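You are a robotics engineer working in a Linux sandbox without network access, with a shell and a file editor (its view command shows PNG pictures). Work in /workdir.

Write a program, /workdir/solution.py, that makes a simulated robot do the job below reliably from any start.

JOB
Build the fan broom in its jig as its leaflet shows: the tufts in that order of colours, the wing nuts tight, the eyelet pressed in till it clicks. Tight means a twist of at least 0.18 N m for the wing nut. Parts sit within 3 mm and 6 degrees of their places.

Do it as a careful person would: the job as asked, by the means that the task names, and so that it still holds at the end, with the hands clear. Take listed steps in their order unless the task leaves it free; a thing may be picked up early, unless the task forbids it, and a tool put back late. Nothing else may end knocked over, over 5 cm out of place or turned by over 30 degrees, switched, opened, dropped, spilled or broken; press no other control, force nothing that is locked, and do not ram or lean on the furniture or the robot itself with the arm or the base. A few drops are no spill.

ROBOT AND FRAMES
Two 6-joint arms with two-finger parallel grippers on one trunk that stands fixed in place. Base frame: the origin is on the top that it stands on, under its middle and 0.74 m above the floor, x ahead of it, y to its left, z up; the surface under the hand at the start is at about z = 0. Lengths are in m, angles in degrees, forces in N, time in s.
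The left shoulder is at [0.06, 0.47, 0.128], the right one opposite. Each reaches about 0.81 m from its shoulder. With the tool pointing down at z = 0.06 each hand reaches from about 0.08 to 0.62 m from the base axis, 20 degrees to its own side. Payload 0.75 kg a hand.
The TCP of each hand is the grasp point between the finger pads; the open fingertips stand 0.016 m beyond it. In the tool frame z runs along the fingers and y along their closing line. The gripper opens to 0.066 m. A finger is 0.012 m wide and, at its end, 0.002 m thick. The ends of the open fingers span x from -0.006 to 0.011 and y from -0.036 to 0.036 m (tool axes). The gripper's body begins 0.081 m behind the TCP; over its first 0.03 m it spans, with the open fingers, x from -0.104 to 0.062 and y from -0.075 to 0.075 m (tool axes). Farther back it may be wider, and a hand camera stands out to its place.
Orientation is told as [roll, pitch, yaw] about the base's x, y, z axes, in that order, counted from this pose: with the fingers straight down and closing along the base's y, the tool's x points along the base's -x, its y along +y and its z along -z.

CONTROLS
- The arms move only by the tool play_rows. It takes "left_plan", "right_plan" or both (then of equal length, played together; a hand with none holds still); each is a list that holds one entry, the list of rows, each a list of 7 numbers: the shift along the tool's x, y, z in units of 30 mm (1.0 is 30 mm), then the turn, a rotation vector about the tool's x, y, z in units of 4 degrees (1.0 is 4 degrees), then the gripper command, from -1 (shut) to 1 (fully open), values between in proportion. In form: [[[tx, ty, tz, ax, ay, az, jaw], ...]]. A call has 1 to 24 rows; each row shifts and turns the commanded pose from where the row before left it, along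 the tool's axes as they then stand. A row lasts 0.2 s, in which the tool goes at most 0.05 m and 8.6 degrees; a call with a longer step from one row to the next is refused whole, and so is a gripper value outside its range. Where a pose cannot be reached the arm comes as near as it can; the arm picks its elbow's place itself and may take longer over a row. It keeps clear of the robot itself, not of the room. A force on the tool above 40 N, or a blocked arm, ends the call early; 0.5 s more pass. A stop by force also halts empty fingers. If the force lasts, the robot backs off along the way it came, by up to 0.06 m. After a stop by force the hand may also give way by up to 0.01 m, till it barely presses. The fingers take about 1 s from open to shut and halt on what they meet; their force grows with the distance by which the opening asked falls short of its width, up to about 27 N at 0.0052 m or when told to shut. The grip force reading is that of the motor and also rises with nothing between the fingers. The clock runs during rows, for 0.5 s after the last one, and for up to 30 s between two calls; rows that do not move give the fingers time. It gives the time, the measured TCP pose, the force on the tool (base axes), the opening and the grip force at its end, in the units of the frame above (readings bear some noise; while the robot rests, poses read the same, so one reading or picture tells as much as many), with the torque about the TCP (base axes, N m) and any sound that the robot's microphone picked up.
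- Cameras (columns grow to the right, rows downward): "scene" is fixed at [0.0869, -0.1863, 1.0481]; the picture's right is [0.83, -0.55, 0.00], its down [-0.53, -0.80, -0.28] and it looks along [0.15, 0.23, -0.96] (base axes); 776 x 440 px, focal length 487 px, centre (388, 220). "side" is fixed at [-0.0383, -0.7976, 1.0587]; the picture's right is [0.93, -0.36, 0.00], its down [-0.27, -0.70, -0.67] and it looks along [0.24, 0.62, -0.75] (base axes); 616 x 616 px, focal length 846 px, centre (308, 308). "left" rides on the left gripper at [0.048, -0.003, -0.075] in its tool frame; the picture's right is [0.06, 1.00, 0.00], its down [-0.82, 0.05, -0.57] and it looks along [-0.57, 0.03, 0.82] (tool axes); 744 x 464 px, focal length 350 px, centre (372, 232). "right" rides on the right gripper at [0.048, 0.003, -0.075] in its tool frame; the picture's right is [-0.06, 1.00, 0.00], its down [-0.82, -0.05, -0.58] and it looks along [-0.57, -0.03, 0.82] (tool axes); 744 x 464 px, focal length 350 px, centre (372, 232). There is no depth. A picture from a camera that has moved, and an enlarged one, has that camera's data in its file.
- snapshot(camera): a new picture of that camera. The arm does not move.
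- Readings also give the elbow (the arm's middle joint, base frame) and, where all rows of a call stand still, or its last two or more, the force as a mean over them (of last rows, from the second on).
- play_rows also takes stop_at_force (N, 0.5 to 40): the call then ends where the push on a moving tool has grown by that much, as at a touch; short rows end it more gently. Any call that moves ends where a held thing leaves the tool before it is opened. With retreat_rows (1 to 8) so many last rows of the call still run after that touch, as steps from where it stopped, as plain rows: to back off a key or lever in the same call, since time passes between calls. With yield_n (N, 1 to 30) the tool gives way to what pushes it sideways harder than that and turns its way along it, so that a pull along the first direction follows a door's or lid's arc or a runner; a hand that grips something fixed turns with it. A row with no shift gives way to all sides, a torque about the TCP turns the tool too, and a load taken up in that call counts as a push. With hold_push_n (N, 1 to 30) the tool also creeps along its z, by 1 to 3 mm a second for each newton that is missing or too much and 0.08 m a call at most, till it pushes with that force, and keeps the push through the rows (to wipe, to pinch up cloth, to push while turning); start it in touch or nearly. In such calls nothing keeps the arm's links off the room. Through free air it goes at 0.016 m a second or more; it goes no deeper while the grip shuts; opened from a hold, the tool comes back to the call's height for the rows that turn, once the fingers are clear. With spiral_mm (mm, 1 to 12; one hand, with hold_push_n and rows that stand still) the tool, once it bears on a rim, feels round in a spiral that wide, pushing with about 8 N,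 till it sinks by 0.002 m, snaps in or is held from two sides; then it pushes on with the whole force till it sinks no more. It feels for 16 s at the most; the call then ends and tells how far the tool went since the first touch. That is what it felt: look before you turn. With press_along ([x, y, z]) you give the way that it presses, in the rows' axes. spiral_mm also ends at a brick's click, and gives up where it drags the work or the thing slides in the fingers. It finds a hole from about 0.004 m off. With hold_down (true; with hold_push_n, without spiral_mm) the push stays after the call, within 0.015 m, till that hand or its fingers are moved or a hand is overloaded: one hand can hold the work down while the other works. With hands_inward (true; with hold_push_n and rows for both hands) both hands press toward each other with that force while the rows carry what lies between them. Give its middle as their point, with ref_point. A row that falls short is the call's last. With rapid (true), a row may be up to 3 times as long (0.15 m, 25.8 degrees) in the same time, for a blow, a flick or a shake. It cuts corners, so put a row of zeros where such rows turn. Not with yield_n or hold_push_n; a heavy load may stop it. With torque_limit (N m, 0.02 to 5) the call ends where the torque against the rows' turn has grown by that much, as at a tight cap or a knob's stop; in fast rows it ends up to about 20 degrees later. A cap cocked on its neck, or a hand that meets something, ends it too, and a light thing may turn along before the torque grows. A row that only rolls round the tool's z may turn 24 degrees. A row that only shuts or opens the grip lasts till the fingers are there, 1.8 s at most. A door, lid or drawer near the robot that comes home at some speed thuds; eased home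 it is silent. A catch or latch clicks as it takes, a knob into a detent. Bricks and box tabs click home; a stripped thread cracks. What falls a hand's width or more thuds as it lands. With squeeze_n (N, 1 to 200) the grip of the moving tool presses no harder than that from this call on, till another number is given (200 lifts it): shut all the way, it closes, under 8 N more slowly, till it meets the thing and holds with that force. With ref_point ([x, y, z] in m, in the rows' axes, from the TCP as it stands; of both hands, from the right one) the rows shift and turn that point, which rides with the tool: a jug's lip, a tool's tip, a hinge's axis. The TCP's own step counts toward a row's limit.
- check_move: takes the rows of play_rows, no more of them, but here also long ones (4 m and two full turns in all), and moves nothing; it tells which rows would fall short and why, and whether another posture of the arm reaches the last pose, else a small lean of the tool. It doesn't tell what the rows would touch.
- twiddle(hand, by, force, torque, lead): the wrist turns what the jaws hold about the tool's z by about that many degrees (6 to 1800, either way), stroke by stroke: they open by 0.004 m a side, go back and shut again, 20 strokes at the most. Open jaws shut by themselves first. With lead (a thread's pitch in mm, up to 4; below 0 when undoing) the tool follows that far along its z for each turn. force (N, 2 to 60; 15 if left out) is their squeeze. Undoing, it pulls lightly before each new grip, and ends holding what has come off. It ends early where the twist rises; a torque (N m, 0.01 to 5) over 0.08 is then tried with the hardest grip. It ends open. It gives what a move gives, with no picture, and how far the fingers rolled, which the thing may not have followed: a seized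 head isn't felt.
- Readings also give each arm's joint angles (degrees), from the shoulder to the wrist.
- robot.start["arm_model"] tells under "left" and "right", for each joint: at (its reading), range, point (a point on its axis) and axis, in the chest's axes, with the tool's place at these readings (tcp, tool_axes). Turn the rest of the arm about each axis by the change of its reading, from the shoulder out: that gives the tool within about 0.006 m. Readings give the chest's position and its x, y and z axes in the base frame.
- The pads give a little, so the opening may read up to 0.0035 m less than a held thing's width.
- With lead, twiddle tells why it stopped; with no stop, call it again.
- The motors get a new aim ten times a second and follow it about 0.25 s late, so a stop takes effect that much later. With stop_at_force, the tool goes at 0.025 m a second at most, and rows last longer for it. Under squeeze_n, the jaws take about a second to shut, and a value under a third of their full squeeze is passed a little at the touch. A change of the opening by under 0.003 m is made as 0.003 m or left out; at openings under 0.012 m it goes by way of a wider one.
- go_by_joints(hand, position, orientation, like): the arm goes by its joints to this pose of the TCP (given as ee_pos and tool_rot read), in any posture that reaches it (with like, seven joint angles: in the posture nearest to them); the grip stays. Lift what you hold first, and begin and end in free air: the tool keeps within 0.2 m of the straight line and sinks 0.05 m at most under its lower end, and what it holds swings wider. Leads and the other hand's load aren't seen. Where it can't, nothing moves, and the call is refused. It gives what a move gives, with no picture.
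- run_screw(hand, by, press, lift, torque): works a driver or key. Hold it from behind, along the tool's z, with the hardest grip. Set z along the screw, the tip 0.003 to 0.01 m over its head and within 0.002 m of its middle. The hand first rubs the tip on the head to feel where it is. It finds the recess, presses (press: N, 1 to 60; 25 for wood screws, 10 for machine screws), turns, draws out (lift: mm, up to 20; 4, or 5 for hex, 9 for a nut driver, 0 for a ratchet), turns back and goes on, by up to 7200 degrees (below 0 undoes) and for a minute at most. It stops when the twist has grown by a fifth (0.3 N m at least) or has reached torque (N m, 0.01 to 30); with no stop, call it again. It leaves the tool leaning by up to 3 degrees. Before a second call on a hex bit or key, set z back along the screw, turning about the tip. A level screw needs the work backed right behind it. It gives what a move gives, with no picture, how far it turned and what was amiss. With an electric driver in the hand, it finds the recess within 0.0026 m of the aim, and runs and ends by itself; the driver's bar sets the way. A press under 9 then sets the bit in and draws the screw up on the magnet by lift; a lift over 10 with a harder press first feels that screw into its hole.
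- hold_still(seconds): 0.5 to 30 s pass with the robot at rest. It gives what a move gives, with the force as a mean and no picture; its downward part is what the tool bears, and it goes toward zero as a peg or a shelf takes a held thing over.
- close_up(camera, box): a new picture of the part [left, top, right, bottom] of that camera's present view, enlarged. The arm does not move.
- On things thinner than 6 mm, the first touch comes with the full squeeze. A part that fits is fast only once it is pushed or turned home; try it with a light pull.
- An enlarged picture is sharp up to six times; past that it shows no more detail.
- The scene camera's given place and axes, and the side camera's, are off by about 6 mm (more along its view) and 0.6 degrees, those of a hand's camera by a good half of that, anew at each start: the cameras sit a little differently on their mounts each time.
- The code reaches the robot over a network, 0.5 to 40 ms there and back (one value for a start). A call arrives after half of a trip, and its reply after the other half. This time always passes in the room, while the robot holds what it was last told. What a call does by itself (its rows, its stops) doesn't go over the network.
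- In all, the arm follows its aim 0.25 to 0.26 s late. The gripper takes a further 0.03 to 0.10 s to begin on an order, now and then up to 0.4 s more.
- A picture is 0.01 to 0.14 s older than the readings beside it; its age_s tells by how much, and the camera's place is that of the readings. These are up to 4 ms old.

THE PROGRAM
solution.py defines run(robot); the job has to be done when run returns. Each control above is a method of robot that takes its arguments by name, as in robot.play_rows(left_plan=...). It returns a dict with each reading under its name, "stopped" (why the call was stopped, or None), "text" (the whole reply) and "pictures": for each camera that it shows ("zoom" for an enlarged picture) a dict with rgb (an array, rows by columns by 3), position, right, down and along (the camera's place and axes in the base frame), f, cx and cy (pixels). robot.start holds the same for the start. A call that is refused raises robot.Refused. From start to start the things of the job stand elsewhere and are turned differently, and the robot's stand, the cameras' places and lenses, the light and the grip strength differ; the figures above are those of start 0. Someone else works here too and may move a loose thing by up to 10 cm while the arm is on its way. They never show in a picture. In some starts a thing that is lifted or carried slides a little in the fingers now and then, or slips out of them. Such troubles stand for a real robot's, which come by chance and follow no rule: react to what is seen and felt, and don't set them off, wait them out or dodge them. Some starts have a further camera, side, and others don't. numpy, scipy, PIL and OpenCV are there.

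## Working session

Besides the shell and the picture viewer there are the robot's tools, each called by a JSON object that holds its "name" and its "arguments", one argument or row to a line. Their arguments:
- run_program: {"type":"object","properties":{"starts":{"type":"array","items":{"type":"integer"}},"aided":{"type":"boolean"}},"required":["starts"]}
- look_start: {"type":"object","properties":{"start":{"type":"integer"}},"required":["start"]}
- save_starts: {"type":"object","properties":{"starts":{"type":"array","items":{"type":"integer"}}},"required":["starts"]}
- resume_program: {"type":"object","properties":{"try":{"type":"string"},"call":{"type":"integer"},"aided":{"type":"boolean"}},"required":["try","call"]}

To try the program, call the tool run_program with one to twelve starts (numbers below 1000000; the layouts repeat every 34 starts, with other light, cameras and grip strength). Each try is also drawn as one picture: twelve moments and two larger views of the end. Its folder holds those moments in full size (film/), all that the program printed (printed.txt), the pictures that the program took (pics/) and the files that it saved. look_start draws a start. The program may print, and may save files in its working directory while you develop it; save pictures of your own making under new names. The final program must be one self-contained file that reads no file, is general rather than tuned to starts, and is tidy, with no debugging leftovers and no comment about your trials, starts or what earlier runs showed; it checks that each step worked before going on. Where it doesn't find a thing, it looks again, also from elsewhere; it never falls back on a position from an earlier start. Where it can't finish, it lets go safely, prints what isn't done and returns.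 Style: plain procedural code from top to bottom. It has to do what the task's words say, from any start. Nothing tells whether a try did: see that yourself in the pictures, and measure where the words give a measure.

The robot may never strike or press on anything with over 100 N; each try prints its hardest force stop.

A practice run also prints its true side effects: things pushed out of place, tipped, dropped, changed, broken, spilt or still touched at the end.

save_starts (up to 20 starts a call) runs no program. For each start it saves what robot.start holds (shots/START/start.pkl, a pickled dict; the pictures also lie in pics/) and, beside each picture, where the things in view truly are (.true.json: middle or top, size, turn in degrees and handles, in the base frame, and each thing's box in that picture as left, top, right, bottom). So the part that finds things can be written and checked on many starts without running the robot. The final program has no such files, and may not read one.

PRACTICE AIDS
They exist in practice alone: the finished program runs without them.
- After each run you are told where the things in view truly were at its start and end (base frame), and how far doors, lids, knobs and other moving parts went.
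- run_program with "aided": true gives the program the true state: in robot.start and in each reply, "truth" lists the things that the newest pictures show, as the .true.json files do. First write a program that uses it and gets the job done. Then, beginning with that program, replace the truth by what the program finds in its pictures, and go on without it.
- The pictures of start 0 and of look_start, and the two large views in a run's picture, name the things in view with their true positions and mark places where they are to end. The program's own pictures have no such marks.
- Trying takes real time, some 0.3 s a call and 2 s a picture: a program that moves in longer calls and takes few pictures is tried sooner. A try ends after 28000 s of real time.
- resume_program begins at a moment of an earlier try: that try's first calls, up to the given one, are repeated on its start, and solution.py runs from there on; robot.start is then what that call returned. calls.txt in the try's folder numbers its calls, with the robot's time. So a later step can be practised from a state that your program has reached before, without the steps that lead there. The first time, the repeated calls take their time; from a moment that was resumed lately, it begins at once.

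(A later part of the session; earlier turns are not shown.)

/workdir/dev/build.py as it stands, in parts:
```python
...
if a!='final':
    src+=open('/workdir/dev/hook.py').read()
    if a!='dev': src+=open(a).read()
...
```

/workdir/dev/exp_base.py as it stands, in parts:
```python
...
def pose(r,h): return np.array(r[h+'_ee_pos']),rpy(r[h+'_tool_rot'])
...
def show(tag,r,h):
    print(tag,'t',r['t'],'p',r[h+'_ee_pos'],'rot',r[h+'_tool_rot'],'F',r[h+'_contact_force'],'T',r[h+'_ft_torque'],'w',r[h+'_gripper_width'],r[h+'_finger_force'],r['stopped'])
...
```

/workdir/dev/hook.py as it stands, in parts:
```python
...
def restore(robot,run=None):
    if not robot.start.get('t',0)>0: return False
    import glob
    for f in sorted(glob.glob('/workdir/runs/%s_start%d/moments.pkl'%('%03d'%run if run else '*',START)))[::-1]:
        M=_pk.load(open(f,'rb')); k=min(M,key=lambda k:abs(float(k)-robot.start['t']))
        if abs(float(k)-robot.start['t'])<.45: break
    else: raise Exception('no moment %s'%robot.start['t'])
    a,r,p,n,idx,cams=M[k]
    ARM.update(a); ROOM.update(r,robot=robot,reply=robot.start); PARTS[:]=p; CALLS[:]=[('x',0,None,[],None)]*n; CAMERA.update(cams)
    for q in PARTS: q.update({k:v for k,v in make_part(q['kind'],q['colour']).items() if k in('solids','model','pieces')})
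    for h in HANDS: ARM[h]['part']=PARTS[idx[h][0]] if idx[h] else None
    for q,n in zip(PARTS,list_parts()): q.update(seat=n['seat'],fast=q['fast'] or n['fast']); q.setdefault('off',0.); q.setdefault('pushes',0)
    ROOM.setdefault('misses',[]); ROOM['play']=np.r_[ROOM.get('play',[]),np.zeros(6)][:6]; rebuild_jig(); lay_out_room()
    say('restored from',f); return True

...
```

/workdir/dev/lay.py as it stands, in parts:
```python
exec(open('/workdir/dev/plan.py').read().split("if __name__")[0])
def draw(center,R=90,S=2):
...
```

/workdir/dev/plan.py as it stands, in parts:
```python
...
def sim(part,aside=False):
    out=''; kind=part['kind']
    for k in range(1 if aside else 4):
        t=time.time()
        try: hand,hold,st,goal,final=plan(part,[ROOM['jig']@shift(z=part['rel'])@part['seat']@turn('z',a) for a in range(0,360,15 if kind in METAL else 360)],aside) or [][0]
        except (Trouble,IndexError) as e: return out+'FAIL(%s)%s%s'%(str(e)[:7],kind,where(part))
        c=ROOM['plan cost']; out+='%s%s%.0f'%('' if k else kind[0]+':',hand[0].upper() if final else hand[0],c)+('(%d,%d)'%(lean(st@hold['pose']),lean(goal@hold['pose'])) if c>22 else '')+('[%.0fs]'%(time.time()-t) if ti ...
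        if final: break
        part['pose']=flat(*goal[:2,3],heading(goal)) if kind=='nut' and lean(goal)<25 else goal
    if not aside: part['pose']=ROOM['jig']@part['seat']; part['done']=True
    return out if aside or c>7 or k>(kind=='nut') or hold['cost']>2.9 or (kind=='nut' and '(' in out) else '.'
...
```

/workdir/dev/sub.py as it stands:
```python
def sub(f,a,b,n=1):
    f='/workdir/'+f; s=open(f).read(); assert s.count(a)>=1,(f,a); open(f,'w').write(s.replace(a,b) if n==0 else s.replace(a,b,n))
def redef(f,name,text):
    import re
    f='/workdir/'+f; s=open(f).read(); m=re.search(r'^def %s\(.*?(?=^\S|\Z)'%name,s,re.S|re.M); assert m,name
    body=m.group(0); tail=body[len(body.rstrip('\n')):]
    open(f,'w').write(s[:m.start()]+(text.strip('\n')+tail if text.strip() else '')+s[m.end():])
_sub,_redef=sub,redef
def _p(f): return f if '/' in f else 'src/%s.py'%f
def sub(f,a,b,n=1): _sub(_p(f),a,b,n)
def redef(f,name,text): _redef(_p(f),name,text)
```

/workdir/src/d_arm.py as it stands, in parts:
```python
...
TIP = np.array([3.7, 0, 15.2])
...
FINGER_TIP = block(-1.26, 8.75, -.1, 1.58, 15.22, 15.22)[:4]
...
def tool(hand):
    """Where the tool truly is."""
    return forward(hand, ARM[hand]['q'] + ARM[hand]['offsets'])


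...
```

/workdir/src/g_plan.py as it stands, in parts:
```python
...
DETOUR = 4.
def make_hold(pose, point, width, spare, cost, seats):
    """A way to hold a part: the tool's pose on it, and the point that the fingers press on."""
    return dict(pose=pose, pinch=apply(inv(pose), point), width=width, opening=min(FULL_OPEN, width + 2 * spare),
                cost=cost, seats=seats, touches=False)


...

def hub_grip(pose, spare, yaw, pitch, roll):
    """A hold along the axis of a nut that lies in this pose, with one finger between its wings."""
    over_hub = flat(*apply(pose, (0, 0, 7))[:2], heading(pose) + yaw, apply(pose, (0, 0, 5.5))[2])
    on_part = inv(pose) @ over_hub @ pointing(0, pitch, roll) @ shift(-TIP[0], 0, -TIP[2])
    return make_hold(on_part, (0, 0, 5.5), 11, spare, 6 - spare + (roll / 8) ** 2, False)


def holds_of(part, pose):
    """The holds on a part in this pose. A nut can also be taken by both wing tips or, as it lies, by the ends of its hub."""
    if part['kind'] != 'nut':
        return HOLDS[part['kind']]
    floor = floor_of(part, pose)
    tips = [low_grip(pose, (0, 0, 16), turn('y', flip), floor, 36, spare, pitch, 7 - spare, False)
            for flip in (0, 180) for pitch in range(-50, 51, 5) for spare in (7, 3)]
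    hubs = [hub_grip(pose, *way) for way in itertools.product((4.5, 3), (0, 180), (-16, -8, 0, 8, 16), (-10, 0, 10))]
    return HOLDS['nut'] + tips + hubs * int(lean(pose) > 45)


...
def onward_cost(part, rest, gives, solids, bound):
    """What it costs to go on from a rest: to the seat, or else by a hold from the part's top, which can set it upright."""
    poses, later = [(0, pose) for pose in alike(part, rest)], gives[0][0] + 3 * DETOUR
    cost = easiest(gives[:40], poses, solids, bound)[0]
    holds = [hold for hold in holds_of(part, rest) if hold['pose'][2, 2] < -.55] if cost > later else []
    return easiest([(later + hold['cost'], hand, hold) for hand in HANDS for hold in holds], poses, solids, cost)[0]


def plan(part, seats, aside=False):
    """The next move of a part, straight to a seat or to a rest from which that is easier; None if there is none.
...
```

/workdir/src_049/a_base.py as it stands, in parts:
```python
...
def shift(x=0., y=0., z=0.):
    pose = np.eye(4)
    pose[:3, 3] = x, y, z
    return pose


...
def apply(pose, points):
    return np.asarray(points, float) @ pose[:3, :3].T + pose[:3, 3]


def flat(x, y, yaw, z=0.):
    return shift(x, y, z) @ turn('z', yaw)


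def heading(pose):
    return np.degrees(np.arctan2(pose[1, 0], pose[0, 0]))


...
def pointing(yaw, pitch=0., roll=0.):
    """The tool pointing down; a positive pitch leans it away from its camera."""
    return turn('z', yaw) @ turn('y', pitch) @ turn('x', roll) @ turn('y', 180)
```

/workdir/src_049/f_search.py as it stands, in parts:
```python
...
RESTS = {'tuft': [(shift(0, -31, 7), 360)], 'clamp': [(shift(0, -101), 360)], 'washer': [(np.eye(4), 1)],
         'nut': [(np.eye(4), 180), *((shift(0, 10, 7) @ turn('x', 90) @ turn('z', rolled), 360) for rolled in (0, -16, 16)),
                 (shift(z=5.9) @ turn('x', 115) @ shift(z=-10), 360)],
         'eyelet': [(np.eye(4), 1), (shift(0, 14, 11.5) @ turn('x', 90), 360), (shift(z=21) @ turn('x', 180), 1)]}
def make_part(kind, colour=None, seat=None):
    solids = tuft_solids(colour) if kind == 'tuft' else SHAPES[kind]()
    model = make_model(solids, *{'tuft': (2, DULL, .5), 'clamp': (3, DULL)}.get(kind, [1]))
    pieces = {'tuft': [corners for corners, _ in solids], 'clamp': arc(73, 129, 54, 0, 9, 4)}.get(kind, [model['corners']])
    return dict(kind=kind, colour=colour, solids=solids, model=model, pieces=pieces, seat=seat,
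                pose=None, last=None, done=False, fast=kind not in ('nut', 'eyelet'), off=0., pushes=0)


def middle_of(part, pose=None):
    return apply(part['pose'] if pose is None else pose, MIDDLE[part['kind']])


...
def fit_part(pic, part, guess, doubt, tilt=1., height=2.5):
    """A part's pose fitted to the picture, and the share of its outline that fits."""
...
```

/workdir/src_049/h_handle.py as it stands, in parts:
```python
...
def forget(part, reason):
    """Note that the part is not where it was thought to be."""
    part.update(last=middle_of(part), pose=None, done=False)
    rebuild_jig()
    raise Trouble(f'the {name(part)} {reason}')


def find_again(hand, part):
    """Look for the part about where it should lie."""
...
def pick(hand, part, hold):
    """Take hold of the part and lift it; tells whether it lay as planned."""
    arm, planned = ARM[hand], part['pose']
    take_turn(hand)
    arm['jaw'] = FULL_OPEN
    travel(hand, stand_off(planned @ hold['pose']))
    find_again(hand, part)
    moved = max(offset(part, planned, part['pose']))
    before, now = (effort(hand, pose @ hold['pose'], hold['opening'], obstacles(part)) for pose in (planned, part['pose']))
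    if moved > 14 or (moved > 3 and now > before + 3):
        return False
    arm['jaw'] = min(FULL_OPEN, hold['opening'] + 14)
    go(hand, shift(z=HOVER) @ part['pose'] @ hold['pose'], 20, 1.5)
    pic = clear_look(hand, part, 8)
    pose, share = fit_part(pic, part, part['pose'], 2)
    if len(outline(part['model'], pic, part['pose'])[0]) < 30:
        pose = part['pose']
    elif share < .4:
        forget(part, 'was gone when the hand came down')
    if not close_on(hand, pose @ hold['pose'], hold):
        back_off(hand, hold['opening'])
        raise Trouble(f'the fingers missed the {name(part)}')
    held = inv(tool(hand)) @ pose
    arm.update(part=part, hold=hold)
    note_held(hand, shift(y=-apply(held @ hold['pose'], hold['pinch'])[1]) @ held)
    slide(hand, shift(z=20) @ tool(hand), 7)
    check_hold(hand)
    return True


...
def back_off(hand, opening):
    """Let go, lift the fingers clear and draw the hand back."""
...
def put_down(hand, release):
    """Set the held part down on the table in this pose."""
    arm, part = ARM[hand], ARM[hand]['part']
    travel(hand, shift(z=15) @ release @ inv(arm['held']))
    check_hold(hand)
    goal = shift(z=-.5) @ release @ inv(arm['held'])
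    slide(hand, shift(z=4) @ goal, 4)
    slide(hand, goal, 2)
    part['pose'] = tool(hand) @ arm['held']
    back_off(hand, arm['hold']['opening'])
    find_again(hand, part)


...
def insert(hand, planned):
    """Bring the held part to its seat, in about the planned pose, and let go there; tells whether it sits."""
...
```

```bash
cd /workdir; for s in 35 40 42 43 44 45 48 53 55 61 66 32; do echo "== $s"; grep -h "HEMMED\|plan \|pick \|TROUBLE\|UPRIGHT\|search \|^.*real \|STOP\|SLID\|UNSEEN" runs/050_start$s/log.txt | sed 's/search True \[.*cpu/search True cpu/; s/search True \[(.tuft.*/search ALL/' | cut -c1-150; done
```

```text
== 35
[57 t68 p21] search True cpu 26.7
[57 t68 p21] HEMMED 6.633920681694207 ([346, -172, 7], -162, 90)
[119 t68 p21] plan ===== nut ([346, -172, 7], -162, 90) right rest [  53. -187.] w11/20 lean 7,7 cost 24 cpu 13.1
[126 t121 p23]   fit pick nut 0.87 186 [ 0.3  0.1  0.8  0.2 -0.3 -0.1]
[135 t133 p24] pick True width 9.5 cpu 5.0
[147 t148 p26] find_again TROUBLE the nut was not where it had been seen
[147 t148 p26] put_down TROUBLE the nut was not where it had been seen
[147 t148 p26] bring TROUBLE the nut was not where it had been seen
[147 t148 p26] TROUBLE the nut was not where it had been seen
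[197 t209 p53] search True cpu 129.6
[256 t314 p55] plan ===== nut ([455, -237, 19], 179, 90) right rest [190. -16.] w36/50 lean 34,45 cost 18 cpu 9.7
[260 t360 p56] find_again TROUBLE the nut was not where it had been seen
[260 t360 p56] pick TROUBLE the nut was not where it had been seen
[260 t360 p56] bring TROUBLE the nut was not where it had been seen
[260 t360 p56] TROUBLE the nut was not where it had been seen
[324 t504 p90] search True cpu 196.0
[390 t612 p92] plan ===== nut ([386, -219, 19], 70, 90) right rest [ 250. -186.] w11/20 lean 0,15 cost 30 cpu 10.7
[394 t659 p93] find_again TROUBLE the nut was not where it had been seen
[394 t659 p93] pick TROUBLE the nut was not where it had been seen
[394 t659 p93] bring TROUBLE the nut was not where it had been seen
[394 t659 p93] TROUBLE the nut was not where it had been seen
[487 t972 p147] search True cpu 260.7
[555 t984 p149] plan ===== nut ([327, -505, 7], -174, 90) right rest [ 236. -144.] w11/20 lean 7,7 cost 24 cpu 12.0
[562 t1036 p151]   fit pick nut 0.87 186 [-0.1  0.   0.1  0.3 -0.3 -0.1]
[571 t1044 p152] pick True width 8.5 cpu 2.4
[628 t1057 p154] plan ===== nut ([228, -138, 7], -141, 90) left rest [110. 104.] w36/50 lean 40,40 cost 17 cpu 10.0
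[638 t1085 p156]   fit pick nut 0.87 236 [-0.2 -0.1  0.9  0.6 -0.1 -0.1]
[650 t1096 p157] pick True width 33.7 cpu 2.2
[662 t1111 p159] UPRIGHT after 5
[664 t1117 p159] real 2990 s, in calls 1122 s
== 40
[64 t73 p27] search True cpu 24.1
[64 t73 p27] HEMMED 5.040962380525329 ([247, 126, 7], 137, 90)
[122 t73 p27] plan ===== nut ([247, 126, 7], 137, 90) left rest [110. 205.] w11/20 lean 8,8 cost 23 cpu 13.0
[126 t116 p28] pick False width 66.0 cpu 4.1
[177 t116 p28] plan ===== nut ([246, 125, 7], 140, 90) left rest [110. 205.] w11/20 lean 0,0 cost 22 cpu 11.2
[184 t141 p30]   fit pick nut 0.96 186 [-0.1  0.3  0.7  0.  -0.3  0. ]
[193 t154 p31] pick True width 9.6 cpu 4.9
[205 t169 p33] find_again TROUBLE the nut was not where it had been seen
[205 t169 p33] put_down TROUBLE the nut was not where it had been seen
[205 t169 p33] bring TROUBLE the nut was not where it had been seen
[205 t169 p33] TROUBLE the nut was not where it had been seen
[211 t178 p35] search True cpu 3.4
[259 t178 p35] plan ===== nut ([120, 159, 7], 65, 90) left rest [  90. -185.] w36/50 lean 29,50 cost 19 cpu 14.3
[267 t204 p37]   fit pick nut 0.94 198 [-0.2 -0.4  0.7 -0.5  0.3  0.2]
[277 t214 p37] pick TROUBLE the fingers missed the nut
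[277 t214 p37] bring TROUBLE the fingers missed the nut
[277 t214 p37] TROUBLE the fingers missed the nut
[326 t214 p37] plan ===== nut ([122, 158, 7], 65, 90) left rest [170.  15.] w36/50 lean 35,45 cost 21 cpu 14.3
[331 t237 p38] find_again TROUBLE the nut was not where it had been seen
[331 t237 p38] pick TROUBLE the nut was not where it had been seen
[331 t237 p38] bring TROUBLE the nut was not where it had been seen
[331 t237 p38] TROUBLE the nut was not where it had been seen
[337 t247 p40] search True cpu 3.1
[416 t261 p42] plan ===== nut ([101, 158, 7], 32, 90) left rest [216. -33.] w11/20 lean 7,7 cost 24 cpu 12.0
[424 t314 p44]   fit pick nut 0.89 123 [ 0.2 -0.1  0.1  0.7 -0.3 -0.1]
[432 t326 p45] pick True width 9.6 cpu 2.6
[461 t341 p47] plan ===== nut ([208, -21, 6], -136, 65) right rest [ 110. -195.] w36/50 lean 14,10 cost 22 cpu 10.8
[473 t372 p49]   fit pick nut 0.80 202 [-0.3  0.1  2.2  0.2 -0.3 -0. ]
[484 t382 p50] pick True width 34.3 cpu 2.4
[497 t399 p52] real 1154 s, in calls 423 s
== 42
[58 t74 p21] search True cpu 26.5
[58 t74 p21] HEMMED 6.639139379780971 ([196, -91, 7], -177, 90)
[60 t74 p21] plan ===== nut ([196, -91, 7], -177, 90) right rest [ 539. -515.] w11/20 lean 0,0 cost 22 cpu 10.3
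[67 t123 p23]   fit pick nut 0.80 157 [ 0.1 -0.2 -0.1 -0.1 -0.1  0.1]
[75 t135 p24] pick True width 9.6 cpu 5.0
[86 t149 p26] plan ===== nut ([528, -508, 6], -121, 65) right rest [ 539. -515.] w36/50 lean 14,9 cost 22 cpu 10.7
[93 t172 p28]   fit pick nut 0.94 229 [ 0.1 -0.2  4.2 -0.1 -0.3 -0. ]
[105 t182 p29] pick True width 34.4 cpu 3.1
[116 t192 p31] plan ===== nut ([528, -508, 6], -121, 65) right rest [ 539. -515.] w36/50 lean 14,9 cost 22 cpu 11.5
[123 t214 p33]   fit pick nut 0.93 214 [ 0.4  0.1  4.5 -0.2 -0.4 -0.3]
[134 t223 p34] pick True width 34.4 cpu 2.9
[145 t234 p36] plan ===== nut ([528, -508, 6], -120, 65) right rest [ 539. -515.] w36/50 lean 14,9 cost 22 cpu 11.2
[152 t255 p38]   fit pick nut 0.94 230 [-0.1 -0.   4.5 -0.1 -0.3  0. ]
[163 t264 p39] pick True width 34.4 cpu 3.2
[174 t276 p41] plan ===== nut ([532, -508, 7], -120, 90) right rest [ 530. -510.] w36/50 lean 40,40 cost 16 cpu 8.4
[181 t295 p43]   fit pick nut 0.10 27 [ 0.4  1.   1.3 -0.3  0.1 -5.2]
[181 t295 p43] pick TROUBLE the nut was gone when the hand came down
[181 t295 p43] bring TROUBLE the nut was gone when the hand came down
[181 t295 p43] TROUBLE the nut was gone when the hand came down
[187 t303 p45] search True cpu 2.7
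[187 t303 p45] plan ===== nut ([533, -507, 7], -120, 90) right rest [ 390. -530.] w36/50 lean 34,45 cost 17 cpu 6.3
[195 t326 p47]   fit pick nut 0.92 218 [ 0.1 -0.2  3.9  0.4 -0.4  0. ]
[204 t334 p48] pick True width 33.8 cpu 2.6
[216 t349 p50] find_again TROUBLE the nut was not where it had been seen
[216 t349 p50] put_down TROUBLE the nut was not where it had been seen
[216 t349 p50] bring TROUBLE the nut was not where it had been seen
[216 t349 p50] TROUBLE the nut was not where it had been seen
[218 t355 p50] real 905 s, in calls 352 s
== 43
[59 t75 p22] search True cpu 24.7
[59 t75 p22] HEMMED 1.2086346881079635 ([391, -261, 7], 71, 90)
[59 t75 p22] plan ===== nut ([391, -261, 7], 71, 90) right rest [ 539. -459.] w36/50 lean 4,4 cost 23 cpu 12.7
[66 t125 p24]   fit pick nut 0.87 188 [ 0.2  0.1  0.6 -0.  -0.2  0. ]
[75 t133 p25] held ['pick'] [-3.   0.2 -0.4] SLID 0.92/43  [('err', [0, 1, 0], 'tilt 90/91')]
[75 t133 p25] pick True width 34.3 cpu 7.6
[86 t150 p27] plan ===== nut ([531, -466, 7], -59, 90) right rest [  50. -184.] w36/50 lean 40,40 cost 16 cpu 10.2
[94 t172 p29]   fit pick nut 0.80 220 [ 0.1 -0.1 -0.5  0.5  0.5 -0.1]
[105 t181 p30] pick True width 33.6 cpu 2.8
[117 t197 p32] UPRIGHT after 2
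[117 t197 p32] HEMMED 11.007954128482062 ([203, 96, 7], -146, 90)
[176 t197 p32] plan ===== nut ([203, 96, 7], -146, 90) left rest [ 130. -124.] w36/50 lean 25,55 cost 18 cpu 12.3
[187 t233 p34]   fit pick nut 0.96 123 [-0.   0.2  0.8 -0.1 -0.3  0. ]
[198 t243 p35] pick True width 34.7 cpu 4.0
[210 t270 p37] UPRIGHT after 1
[212 t278 p37] real 745 s, in calls 284 s
== 44
[63 t76 p26] search True cpu 108.4
[63 t76 p26] HEMMED 5.668541158449898 ([240, -52, 7], -179, 90)
[65 t76 p26] plan ===== nut ([240, -52, 7], -179, 90) right rest [ 539. -488.] w11/20 lean 0,0 cost 23 cpu 10.0
[72 t194 p28]   fit pick nut 0.79 158 [ 0.1  0.2  1.2  0.4 -0.1  0. ]
[82 t207 p29] pick True width 9.3 cpu 5.3
[93 t222 p31] find_again TROUBLE the nut was not where it had been seen
[93 t222 p31] put_down TROUBLE the nut was not where it had been seen
[93 t222 p31] bring TROUBLE the nut was not where it had been seen
[93 t222 p31] TROUBLE the nut was not where it had been seen
[101 t234 p34] search True cpu 4.3
[109 t246 p36] plan ===== nut ([493, -400, 7], -91, 90) right rest [ 390. -463.] w36/50 lean 50,35 cost 19 cpu 7.8
[113 t282 p37] find_again TROUBLE the nut was not where it had been seen
[113 t282 p37] pick TROUBLE the nut was not where it had been seen
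[113 t282 p37] bring TROUBLE the nut was not where it had been seen
[113 t282 p37] TROUBLE the nut was not where it had been seen
[140 t333 p47] search True cpu 23.8
[140 t333 p47] plan ===== nut ([614, -320, 7], 3, 90) right rest [ 350. -523.] w36/50 lean 40,40 cost 17 cpu 6.3
[147 t353 p49]   fit pick nut 0.89 247 [-0.1 -0.1 -1.5 -0.4 -0.1  0.1]
[157 t362 p50] pick True width 33.9
[168 t375 p52] UPRIGHT after 3
[170 t380 p52] real 1216 s, in calls 379 s
== 45
[64 t75 p27] search True cpu 110.2
[64 t75 p27] HEMMED 4.506276352013117 ([369, -279, 7], 174, 90)
[64 t75 p27] plan ===== nut ([369, -279, 7], 174, 90) right rest [ 530. -444.] w36/50 lean 0,0 cost 21 cpu 12.2
[72 t209 p29]   fit pick nut 0.93 209 [-0.1  0.1  0.7 -0.1 -0.4 -0.1]
[84 t219 p30] pick True width 34.6 cpu 4.6
[96 t236 p32] plan ===== nut ([528, -454, 7], 0, 90) right rest [ 530. -534.] w36/50 lean 34,45 cost 16 cpu 6.5
[103 t252 p34]   fit pick nut 0.89 207 [-0.1  0.4  0.7  0.   0.4  0.1]
[113 t260 p35] pick True width 33.6 cpu 2.6
[124 t274 p37] UPRIGHT after 2
[124 t274 p37] HEMMED 9.9208918413306 ([210, 90, 7], 139, 90)
[205 t274 p37] plan ===== nut ([210, 90, 7], 139, 90) left rest [110. 176.] w11/20 lean 0,0 cost 23 cpu 9.9
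[217 t304 p39]   fit pick nut 0.89 177 [-0.1 -0.3  0.8  0.  -0.2  0.1]
[226 t317 p40] pick True width 9.6 cpu 3.8
[238 t332 p42] find_again TROUBLE the nut was not where it had been seen
[238 t332 p42] put_down TROUBLE the nut was not where it had been seen
[238 t332 p42] bring TROUBLE the nut was not where it had been seen
[238 t332 p42] TROUBLE the nut was not where it had been seen
[603 t1174 p219] search True cpu 615.5
[739 t1174 p219] plan ===== nut ([325, 522, 6], 166, 65) left rest [  56. -147.] w36/50 lean 9,34 cost 27 cpu 14.3
[746 t1200 p221]   fit pick nut 0.92 143 [-0.  -0.   1.9 -0.1 -0.2  0.1]
[758 t1210 p222] pick True width 34.6 cpu 3.4
[906 t1227 p224] plan ===== nut ([49, -152, 7], -40, 90) right rest [ 510. -434.] w36/50 lean 34,45 cost 16 cpu 9.7
[916 t1259 p226]   fit pick nut 0.88 204 [ 0.1 -0.   0.6  0.3  0.5  0.1]
[927 t1269 p227] pick True width 33.6 cpu 2.3
[939 t1286 p229] UPRIGHT after 3
[941 t1292 p229] real 3214 s, in calls 1424 s
== 48
[332 t476 p140] search True cpu 220.9
[332 t476 p140] HEMMED -4.3289243180199435 ([355, 176, 7], -179, 90)
[382 t476 p140] plan ===== nut ([355, 176, 7], -179, 90) left rest [ 210. -166.] w36/50 lean 25,50 cost 21 cpu 13.0
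[388 t500 p141] find_again TROUBLE the nut was not where it had been seen
[388 t500 p141] pick TROUBLE the nut was not where it had been seen
[388 t500 p141] bring TROUBLE the nut was not where it had been seen
[388 t500 p141] TROUBLE the nut was not where it had been seen
[433 t583 p162] search True cpu 50.7
[441 t598 p164] plan ===== nut ([338, -228, 7], 136, 90) right rest [ 500. -408.] w11/20 lean 0,0 cost 22 cpu 10.5
[449 t637 p166]   fit pick nut 0.94 178 [ 0.   0.3 -0.1 -0.3  0.3  0.1]
[458 t650 p167] pick True width 9.5 cpu 4.7
[469 t664 p169] plan ===== nut ([488, -407, 6], -111, 65) right rest [ 479. -461.] w36/50 lean 14,9 cost 21 cpu 10.9
[476 t686 p171]   fit pick nut 0.93 226 [ 0.3  0.1 -1.5 -0.3  0.2 -0.2]
[487 t696 p172] pick True width 34.6 cpu 2.6
[498 t708 p174] plan ===== nut ([468, -469, 6], -60, 65) right rest [ 479. -461.] w36/50 lean 14,9 cost 21 cpu 8.2
[506 t726 p176]   fit pick nut 0.97 237 [-0.   0.4 -1.7 -0.1 -0.1 -0.2]
[518 t736 p177] pick True width 34.6
[529 t747 p179] plan ===== nut ([468, -469, 6], -58, 65) right rest [ 479. -461.] w36/50 lean 14,9 cost 21 cpu 7.1
[536 t763 p181]   fit pick nut 0.96 235 [ 0.4  0.1 -1.8 -0.2 -0.1 -0.4]
[546 t772 p182] pick True width 34.6 cpu 2.5
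[557 t782 p184] plan ===== nut ([468, -468, 6], -59, 65) right rest [ 479. -461.] w36/50 lean 14,9 cost 21 cpu 9.8
[564 t802 p186]   fit pick nut 0.95 231 [ 0.2  0.4 -1.6 -0.2 -0.2 -0.3]
[575 t811 p187] pick True width 34.4 cpu 2.7
[586 t822 p189] HEMMED 19.7072147190259 ([150, 27, 7], -130, 90)
[652 t822 p189] plan ===== nut ([150, 27, 7], -130, 90) left rest [ 210. -166.] w36/50 lean 34,45 cost 17 cpu 12.0
[662 t853 p191]   fit pick nut 0.93 224 [-0.1 -0.3  1.6 -0.   0.1 -0. ]
[673 t862 p192] pick True width 34.6 cpu 2.5
[685 t880 p194] UPRIGHT after 1
[688 t888 p194] real 2112 s, in calls 821 s
== 53
[61 t62 p25] search True cpu 20.8
[61 t62 p25] HEMMED 8.202404463473243 ([178, 53, 7], 89, 90)
[107 t62 p25] plan ===== nut ([178, 53, 7], 89, 90) left rest [ 67. 198.] w11/20 lean 0,0 cost 23 cpu 12.2
[114 t107 p27]   fit pick nut 0.93 197 [-0.   0.   0.2  0.2  0.2 -0. ]
[123 t120 p28] pick True width 9.5 cpu 4.5
[148 t132 p30] plan ===== nut ([71, 188, 7], 18, 90) left rest [530. 528.] w36/50 lean 34,45 cost 17 cpu 7.3
[156 t152 p32]   fit pick nut 0.85 208 [-0.1 -0.1  0.5  0.2 -0.3 -0.1]
[165 t160 p32] STOP stopped in row 3 (left hand): the held thing left the tool; the commanded pose is now the measured one ['play_rows', 'play', 'glid
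[166 t161 p32] look_in_hand TROUBLE the nut slipped out of the fingers
[166 t161 p32] check_hold TROUBLE the nut slipped out of the fingers
[166 t161 p32] pick TROUBLE the nut slipped out of the fingers
[166 t161 p32] bring TROUBLE the nut slipped out of the fingers
[166 t161 p32] TROUBLE the nut slipped out of the fingers
[173 t168 p34] search True cpu 3.5
[187 t168 p34] plan ===== nut ([77, 197, 7], 39, 90) right rest [ 70. 128.] w36/50 lean 45,40 cost 18 cpu 11.8
[197 t198 p36]   fit pick nut 0.87 244 [ 0.2  0.   0.3 -0.1 -0.   0. ]
[208 t207 p37] pick True width 33.7 cpu 2.7
[220 t223 p39] UPRIGHT after 3
[222 t231 p39] real 603 s, in calls 247 s
== 55
[64 t74 p27] search True cpu 107.9
[64 t74 p27] HEMMED 6.745991580566908 ([470, -326, 7], 75, 90)
[64 t74 p27] plan ===== nut ([470, -326, 7], 75, 90) right rest [ 570. -516.] w36/50 lean 29,50 cost 17 cpu 12.8
[68 t178 p28] pick False width 65.9 cpu 4.7
[68 t178 p28] plan ===== nut ([468, -327, 7], 72, 90) right rest [ 570. -516.] w36/50 lean 35,45 cost 18 cpu 13.2
[76 t212 p30]   fit pick nut 0.96 264 [-0.2 -0.3  1.6  0.6 -0.4  0.1]
[86 t220 p31] pick True width 34.3 cpu 5.2
[98 t238 p33] UPRIGHT after 2
[100 t244 p33] real 885 s, in calls 218 s
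== 61
[66 t76 p29] search True cpu 24.2
[66 t76 p29] HEMMED 9.006128588850032 ([158, 7, 7], 119, 90)
[150 t76 p29] plan ===== nut ([158, 7, 7], 119, 90) right rest [ 210. -203.] w11/20 lean 0,0 cost 23 cpu 14.7
[157 t128 p31]   fit pick nut 0.95 203 [ 0.3 -0.2 -0.5  0.1  0.2 -0.1]
[165 t140 p32] pick True width 9.6 cpu 4.6
[176 t154 p34] find_again TROUBLE the nut was not where it had been seen
[176 t154 p34] put_down TROUBLE the nut was not where it had been seen
[176 t154 p34] bring TROUBLE the nut was not where it had been seen
[176 t154 p34] TROUBLE the nut was not where it had been seen
[226 t218 p62] search True cpu 131.3
[238 t326 p64] plan ===== nut ([345, -250, 19], -1, 90) right rest [ 390. -513.] w36/50 lean 39,40 cost 20 cpu 11.5
[242 t367 p65] find_again TROUBLE the nut was not where it had been seen
[242 t367 p65] pick TROUBLE the nut was not where it had been seen
[242 t367 p65] bring TROUBLE the nut was not where it had been seen
[242 t367 p65] TROUBLE the nut was not where it had been seen
[320 t528 p107] search True cpu 198.7
[332 t628 p109] plan ===== nut ([339, -239, 40], 179, 90) right rest [ 390. -513.] w36/50 lean 39,40 cost 16 cpu 7.6
[336 t668 p110] find_again TROUBLE the nut was not where it had been seen
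[336 t668 p110] pick TROUBLE the nut was not where it had been seen
[336 t668 p110] bring TROUBLE the nut was not where it had been seen
[336 t668 p110] TROUBLE the nut was not where it had been seen
[378 t763 p128] search True cpu 67.2
[393 t776 p130] plan ===== nut ([343, -309, 7], 123, 90) right rest [ 400. -511.] w11/20 lean 15,0 cost 24 cpu 8.6
[400 t824 p132]   fit pick nut 0.97 197 [ 0.  -0.1  0.7  0.3 -0.  -0. ]
[408 t836 p133] pick True width 9.6 cpu 3.8
[423 t852 p135] plan ===== nut ([386, -514, 6], -81, 65) right rest [ 440. -531.] w36/50 lean 14,9 cost 22 cpu 7.4
[430 t870 p137]   fit pick nut 0.91 215 [ 0.  -0.2  1.8  0.2 -0.5 -0.3]
[441 t880 p138] pick True width 34.5 cpu 2.4
[452 t891 p140] plan ===== nut ([431, -531, 7], -80, 90) right rest [ 290. -513.] w36/50 lean 40,40 cost 16 cpu 6.7
[459 t908 p142]   fit pick nut 0.93 255 [-0.3  0.1  1.5 -0.   0.  -0.1]
[469 t917 p143] pick True width 33.6 cpu 2.5
[482 t936 p145] real 2628 s, in calls 1004 s
== 66
[65 t76 p28] search True cpu 35.8
[65 t76 p28] HEMMED 1.1345611068292953 ([178, 52, 7], 16, 90)
[107 t76 p28] plan ===== nut ([178, 52, 7], 16, 90) right rest [ 539. -519.] w11/20 lean 0,0 cost 24 cpu 11.6
[115 t139 p30]   fit pick nut 0.94 198 [-0.4 -0.1  2.7  0.5  0.1  0.1]
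[124 t151 p31] pick True width 9.5 cpu 4.3
[136 t167 p33] find_again TROUBLE the nut was not where it had been seen
[136 t167 p33] put_down TROUBLE the nut was not where it had been seen
[136 t167 p33] bring TROUBLE the nut was not where it had been seen
[136 t167 p33] TROUBLE the nut was not where it had been seen
[199 t221 p75] search True cpu 186.9
[252 t398 p77] plan ===== nut ([188, -165, 6], 2, 65) right rest [ 233. -225.] w36/50 lean 14,9 cost 22 cpu 10.9
[256 t440 p78] find_again TROUBLE the nut was not where it had been seen
[256 t440 p78] pick TROUBLE the nut was not where it had been seen
[256 t440 p78] bring TROUBLE the nut was not where it had been seen
[256 t440 p78] TROUBLE the nut was not where it had been seen
[813 t1524 p343] search False [('nut', None)] cpu 717.1
[813 t1524 p343] bring TROUBLE the nut was not found
[813 t1524 p343] TROUBLE the nut was not found
[860 t1571 p371] search True cpu 83.2
[868 t1650 p373] plan ===== nut ([460, -185, 19], -1, 90) right rest [ 570. -394.] w36/50 lean 39,40 cost 16 cpu 6.9
[872 t1685 p374] find_again TROUBLE the nut was not where it had been seen
[872 t1685 p374] pick TROUBLE the nut was not where it had been seen
[872 t1685 p374] bring TROUBLE the nut was not where it had been seen
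[872 t1685 p374] TROUBLE the nut was not where it had been seen
[1395 t2585 p622] search False [('nut', None)] cpu 549.8
[1395 t2585 p622] bring TROUBLE the nut was not found
[1395 t2585 p622] TROUBLE the nut was not found
[1450 t2656 p654] search True cpu 102.8
[1458 t2730 p656] plan ===== nut ([458, -185, 19], 1, 90) right rest [ 290. -334.] w36/50 lean 45,35 cost 16 cpu 5.0
[1462 t2766 p657] find_again TROUBLE the nut was not where it had been seen
[1462 t2766 p657] pick TROUBLE the nut was not where it had been seen
[1462 t2766 p657] bring TROUBLE the nut was not where it had been seen
[1462 t2766 p657] TROUBLE the nut was not where it had been seen
[1462 t2766 p657] HEMMED 4.004394607307631 ([383, -272, 7], 85, 90)
[1467 t2766 p657] plan ===== nut ([383, -272, 7], 85, 90) right rest [ 293. -325.] w11/20 lean 0,0 cost 23 cpu 8.7
[1474 t2789 p659]   fit pick nut 0.94 182 [-0.2  0.  -0.1  0.1  0.1 -0. ]
[1483 t2802 p660] pick True width 9.5 cpu 4.1
[1494 t2815 p662] plan ===== nut ([293, -334, 7], -24, 90) right rest [ 250. -294.] w36/50 lean 40,40 cost 16 cpu 7.2
[1502 t2835 p664]   fit pick nut 0.78 214 [ 0.1  0.1 -1.  -0.4  0.4  0.1]
[1512 t2844 p665] pick True width 33.6 cpu 2.1
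[1524 t2859 p667] UPRIGHT after 2
[1526 t2865 p667] real 5878 s, in calls 2990 s
== 32
[62 t75 p25] search True cpu 40.3
[62 t75 p25] HEMMED 1.216155853874568 ([179, 52, 7], 16, 90)
[112 t75 p25] plan ===== nut ([179, 52, 7], 16, 90) right rest [ 539. -519.] w11/20 lean 0,0 cost 24 cpu 10.9
[120 t142 p27]   fit pick nut 0.95 189 [-0.5 -0.2  2.4  0.5  0.3  0. ]
[128 t154 p28] pick True width 9.6 cpu 5.0
[140 t170 p30] find_again TROUBLE the nut was not where it had been seen
[140 t170 p30] put_down TROUBLE the nut was not where it had been seen
[140 t170 p30] bring TROUBLE the nut was not where it had been seen
[140 t170 p30] TROUBLE the nut was not where it had been seen
[188 t220 p58] search True cpu 109.2
[196 t321 p60] plan ===== nut ([459, -186, 19], 6, 90) right rest [ 250. -294.] w36/50 lean 45,35 cost 16 cpu 8.6
[200 t357 p61] find_again TROUBLE the nut was not where it had been seen
[200 t357 p61] pick TROUBLE the nut was not where it had been seen
[200 t357 p61] bring TROUBLE the nut was not where it had been seen
[200 t357 p61] TROUBLE the nut was not where it had been seen
[559 t1136 p239] search True cpu 560.5
[567 t1155 p241] plan ===== nut ([422, -305, 6], -133, 65) right rest [ 250. -284.] w11/20 lean 7,26 cost 25 cpu 9.6
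[574 t1196 p243]   fit pick nut 0.91 212 [ 0.   0.  -0.5 -0.3 -0.5  0.1]
[583 t1204 p244] held ['pick'] [0. 0. 0.]  0.42/126 UNSEEN [('err', [4, -3, -2], 'tilt 64/89')]
[583 t1204 p244] check_hold TROUBLE the nut sits askew in the fingers
[583 t1204 p244] pick TROUBLE the nut sits askew in the fingers
[583 t1204 p244] bring TROUBLE the nut sits askew in the fingers
[583 t1204 p244] TROUBLE the nut sits askew in the fingers
[590 t1219 p244] plan ===== nut ([423, -304, 8], -133, 65) right rest [ 233. -225.] w11/20 lean 0,25 cost 26 cpu 9.6
[594 t1236 p245] pick False width 65.6 cpu 3.7
[594 t1236 p245] plan ===== nut ([425, -300, 7], -133, 90) right rest [ 233. -225.] w11/20 lean 7,7 cost 24 cpu 9.2
[601 t1257 p247]   fit pick nut 0.90 142 [-0.2 -0.2 -1.1 -0.5  0.7 -0. ]
[609 t1269 p248] pick True width 9.4 cpu 4.3
[620 t1284 p250] find_again TROUBLE the nut was not where it had been seen
[620 t1284 p250] put_down TROUBLE the nut was not where it had been seen
[620 t1284 p250] bring TROUBLE the nut was not where it had been seen
[620 t1284 p250] TROUBLE the nut was not where it had been seen
[696 t1369 p299] search True cpu 165.3
[696 t1369 p299] plan ===== nut ([569, -396, 6], -88, 65) right rest [ 550. -464.] w36/50 lean 14,9 cost 22 cpu 7.8
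[700 t1497 p300] find_again TROUBLE the nut was not where it had been seen
[700 t1497 p300] pick TROUBLE the nut was not where it had been seen
[700 t1497 p300] bring TROUBLE the nut was not where it had been seen
[700 t1497 p300] TROUBLE the nut was not where it had been seen
[700 t1497 p300] HEMMED 3.74843502382015 ([383, -272, 7], 84, 90)
[706 t1497 p300] plan ===== nut ([383, -272, 7], 84, 90) right rest [ 359. -389.] w11/20 lean 0,0 cost 23 cpu 6.2
[713 t1514 p302]   fit pick nut 0.97 199 [-0.  -0.1 -0.3 -0.2  0.3  0.3]
[722 t1527 p303] pick True width 9.6 cpu 2.8
[734 t1544 p305] find_again TROUBLE the nut was not where it had been seen
[734 t1544 p305] put_down TROUBLE the nut was not where it had been seen
[734 t1544 p305] bring TROUBLE the nut was not where it had been seen
[734 t1544 p305] TROUBLE the nut was not where it had been seen
[774 t1607 p323] search True cpu 36.8
[783 t1619 p325] plan ===== nut ([313, -265, 7], 68, 90) right rest [ 460. -553.] w11/20 lean 0,15 cost 25 cpu 7.0
[790 t1667 p327]   fit pick nut 0.88 187 [-0.1 -0.  -0.2  0.3  0.1  0. ]
[800 t1676 p328] held ['pick'] [-0.  0. -0.]  0.30/126 UNSEEN [('err', [13, -3, -11], 'tilt 90/113')]
[800 t1676 p328] check_hold TROUBLE the nut sits askew in the fingers
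[800 t1676 p328] pick TROUBLE the nut sits askew in the fingers
[800 t1676 p328] bring TROUBLE the nut sits askew in the fingers
[800 t1676 p328] TROUBLE the nut sits askew in the fingers
[808 t1696 p328] plan ===== nut ([450, -554, 8], -80, 90) right rest [ 590. -554.] w36/50 lean 40,40 cost 17 cpu 6.8
[812 t1709 p329] pick False width 66.0
[812 t1709 p329] plan ===== nut ([460, -553, 7], 76, 90) right rest [ 590. -554.] w36/50 lean 34,45 cost 17 cpu 4.7
[819 t1725 p331]   fit pick nut 0.91 219 [-0.1 -0.1 -2.4 -0.2  0.1 -0. ]
[828 t1733 p332] pick True width 33.6
[839 t1747 p334] UPRIGHT after 4
[841 t1753 p334] real 4260 s, in calls 2084 s
```

```bash
cd /workdir/dev; COLS=3 python3 show.py 50 40 29 30 31 32 33 34 >/dev/null 2>&1; ls -la ../viz/show.png
```

```text
-rw-r--r-- 1 agent agent 1182137 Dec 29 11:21 ../viz/show.png
```

View /workdir/viz/show.png

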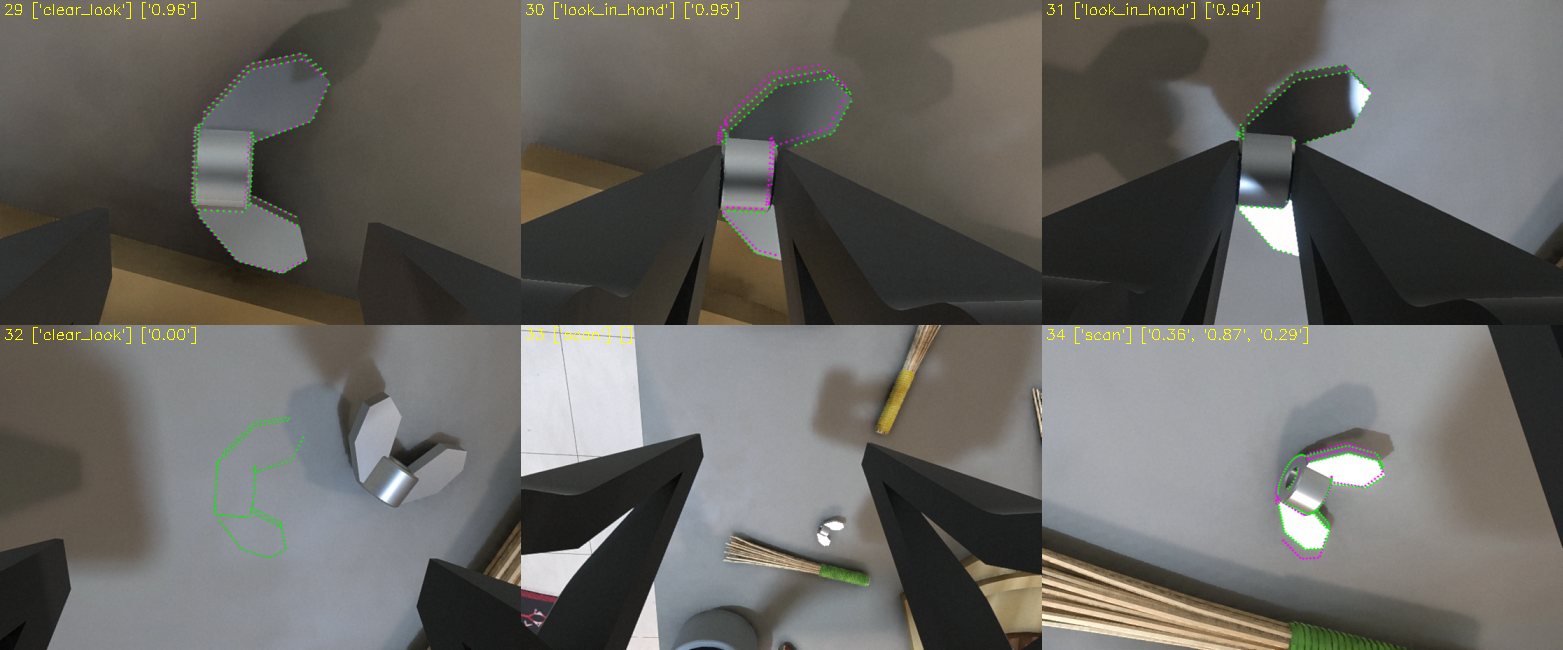

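```bash
cd /workdir/dev; COLS=2 RAW=1 python3 show.py 50 35 25 26 >/dev/null 2>&1; cp ../viz/show.png /tmp/a.png;  COLS=2 RAW=1 python3 show.py 50 61 33 34 >/dev/null 2>&1; python3 -c "
import cv2,numpy as np
cv2.imwrite('/workdir/viz/show.png',np.vstack([cv2.imread('/tmp/a.png'),cv2.imread('/workdir/viz/show.png')]))"
```

```text
(no output)
```

View /workdir/viz/show.png

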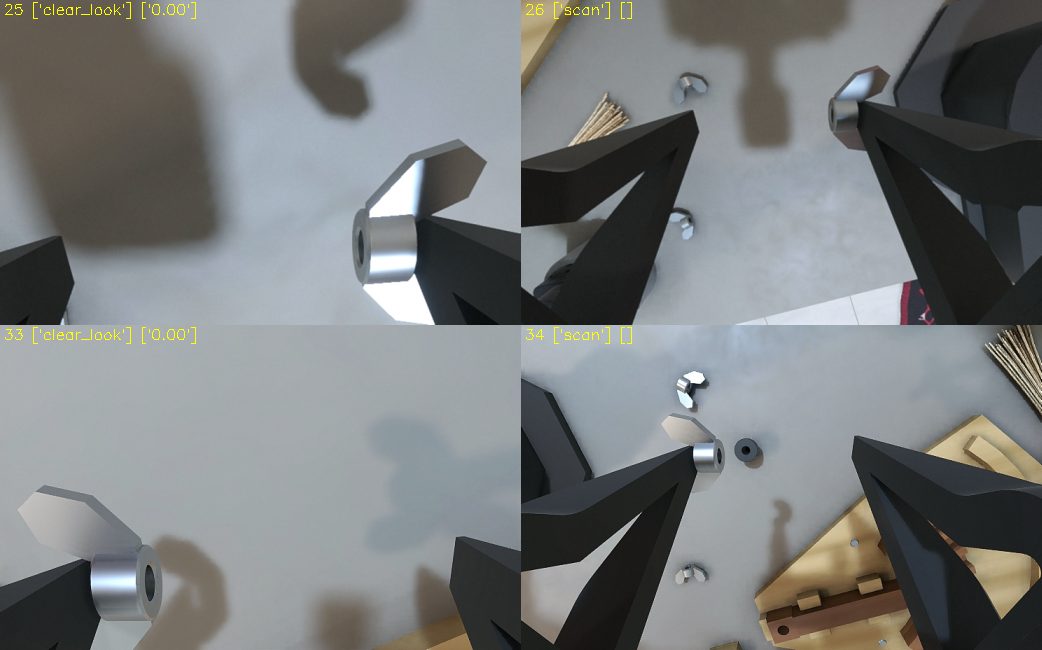

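```bash
cd /workdir; cat > /tmp/e2.py <<'EOF'
import sys; sys.path.insert(0,'/workdir/dev')
from sub import sub, redef
redef('g_plan','hub_grip','''
def hub_grip(pose, spare, yaw, pitch, roll):
    """A hold on the ends of a lying nut's hub, with only a corner of the fingertips; a whole one would wedge between the wings."""
    corner = flat(*apply(pose, (0, 0, 6))[:2], heading(pose) + yaw, apply(pose, (0, 0, 4.5))[2] + 1.7) @ shift(np.sign(pitch))
    on_part = inv(pose) @ corner @ pointing(0, pitch, roll) @ shift(5 * np.sign(pitch) - TIP[0], 0, -TIP[2])
    return make_hold(on_part, (0, 0, 4.5), 10, spare, 5 - spare + (roll / 8) ** 2, False)
''')
sub('g_plan',"itertools.product((4.5, 3), (0, 180), (-16, -8, 0, 8, 16), (-10, 0, 10))","itertools.product((4.5, 3), (0, 180), (-32, -24, 24, 32), (-10, 0, 10))")
sub('g_plan',"gives[0][0] + 3 * DETOUR","gives[0][0] + 3 * DETOUR * (1 + part['moves'])")
sub('f_search',"off=0., pushes=0)","off=0., pushes=0, moves=0)")
sub('h_handle',"""    part['pose'] = tool(hand) @ arm['held']
    back_off(hand, arm['hold']['opening'])
    find_again(hand, part)""","""    part.update(pose=tool(hand) @ arm['held'], moves=part['moves'] + 1)
    back_off(hand, arm['hold']['opening'])
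    find_again(hand, part)""")
sub('h_handle',"part.update(last=middle_of(part), pose=None, done=False)","part.update(last=middle_of(part), pose=None, done=False, moves=0)")
sub('h_handle',"""    pose, share = fit_part(pic, part, part['pose'], 2)
    if len(outline""","""    pose, share = max((fit_part(pic, part, part['pose'], doubt) for doubt in (2, 4)), key=lambda fit: fit[1])
    if len(outline""")
sub('dev/plan.py',"hold['width']==11","hold['width']==10")
sub('dev/plan.py',"        if final: break\n","        if final: break\n        part['moves']+=1\n")
sub('dev/hook.py',"q.setdefault('pushes',0)","q.setdefault('pushes',0); q.setdefault('moves',0)")
EOF
python3 /tmp/e2.py; cat > /tmp/t.py <<'EOF'
p=make_part('nut'); pose=RESTS['nut'][1][0]
for pitch in (24,-24,32):
  for yaw in (0,180):
    h=hub_grip(pose,4.5,yaw,pitch,0); T=pose@h['pose']
    print(pitch,yaw,apply(T,FINGER_TIP+(0,5,0)).round(1).tolist()[:2],h['pinch'].round(1),apply(pose,(0,0,4.5)))
EOF
dev/py < /tmp/t.py; cd dev; (timeout 550 python3 plan.py 1 6 8 10 11 > /tmp/new1.txt &  timeout 550 python3 plan.py 14 19 21 27 32 > /tmp/new2.txt; wait); cat /tmp/new1.txt /tmp/new2.txt
```

```text
24 0 [[1.0, 8.9, 8.7], [-8.2, 8.9, 12.8]] [-1.1  1.5 17.2] [0.  5.5 7. ]
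24 180 [[-1.0, -0.9, 8.7], [8.2, -0.9, 12.8]] [-1.1 -1.5 17.2] [0.  5.5 7. ]
-24 0 [[8.1, 8.9, 12.7], [-1.0, 8.9, 8.7]] [ 8.5  1.5 17.2] [0.  5.5 7. ]
-24 180 [[-8.1, -0.9, 12.7], [1.0, -0.9, 8.7]] [ 8.5 -1.5 17.2] [0.  5.5 7. ]
32 0 [[1.0, 8.9, 8.7], [-7.5, 8.9, 14.0]] [-1.4  1.5 17.2] [0.  5.5 7. ]
32 180 [[-1.0, -0.9, 8.7], [7.5, -0.9, 14.0]] [-1.4 -1.5 17.2] [0.  5.5 7. ]
1 | . . . . . . . . w:R9 . . n:r23(14,14)l17L2 . n:r25(24,24)[15s]hl16R1 .
6 t:l9 n:l25(24,24)h | . . . . . . . . . . . . . . .
8 t:l7 | . . . . . . . . . . . n:l22l16R1 n:r24(24,24)hr16R1 . .
10 t:l6 | . . . . . . . . . . . n:r26(24,24)hl18R3 . . .
11 n:l24(24,24)h | . . . . . . . . . . . . . n:r22r16R1 .
14 t:l12* | . . . . . . . . . . . . . n:r24(24,24)hl16R1 .
19 t:l6 | . . . . . . . c:r9L3 . . . n:r25(24,24)hr17L1 . . .
21 t:l7 | . . . . . . t:l10R6 . . . . n:r21r17R2 . n:r25(24,24)hr16R1 .
27 t:l6 t:l16* | . . . . . . . . . . . . n:l23(10,10)l16R1 . .
32 t:l7 n:l25(24,24)h | . . . . . . . . . . . . . n:r24(24,24)hr16R1 .
```

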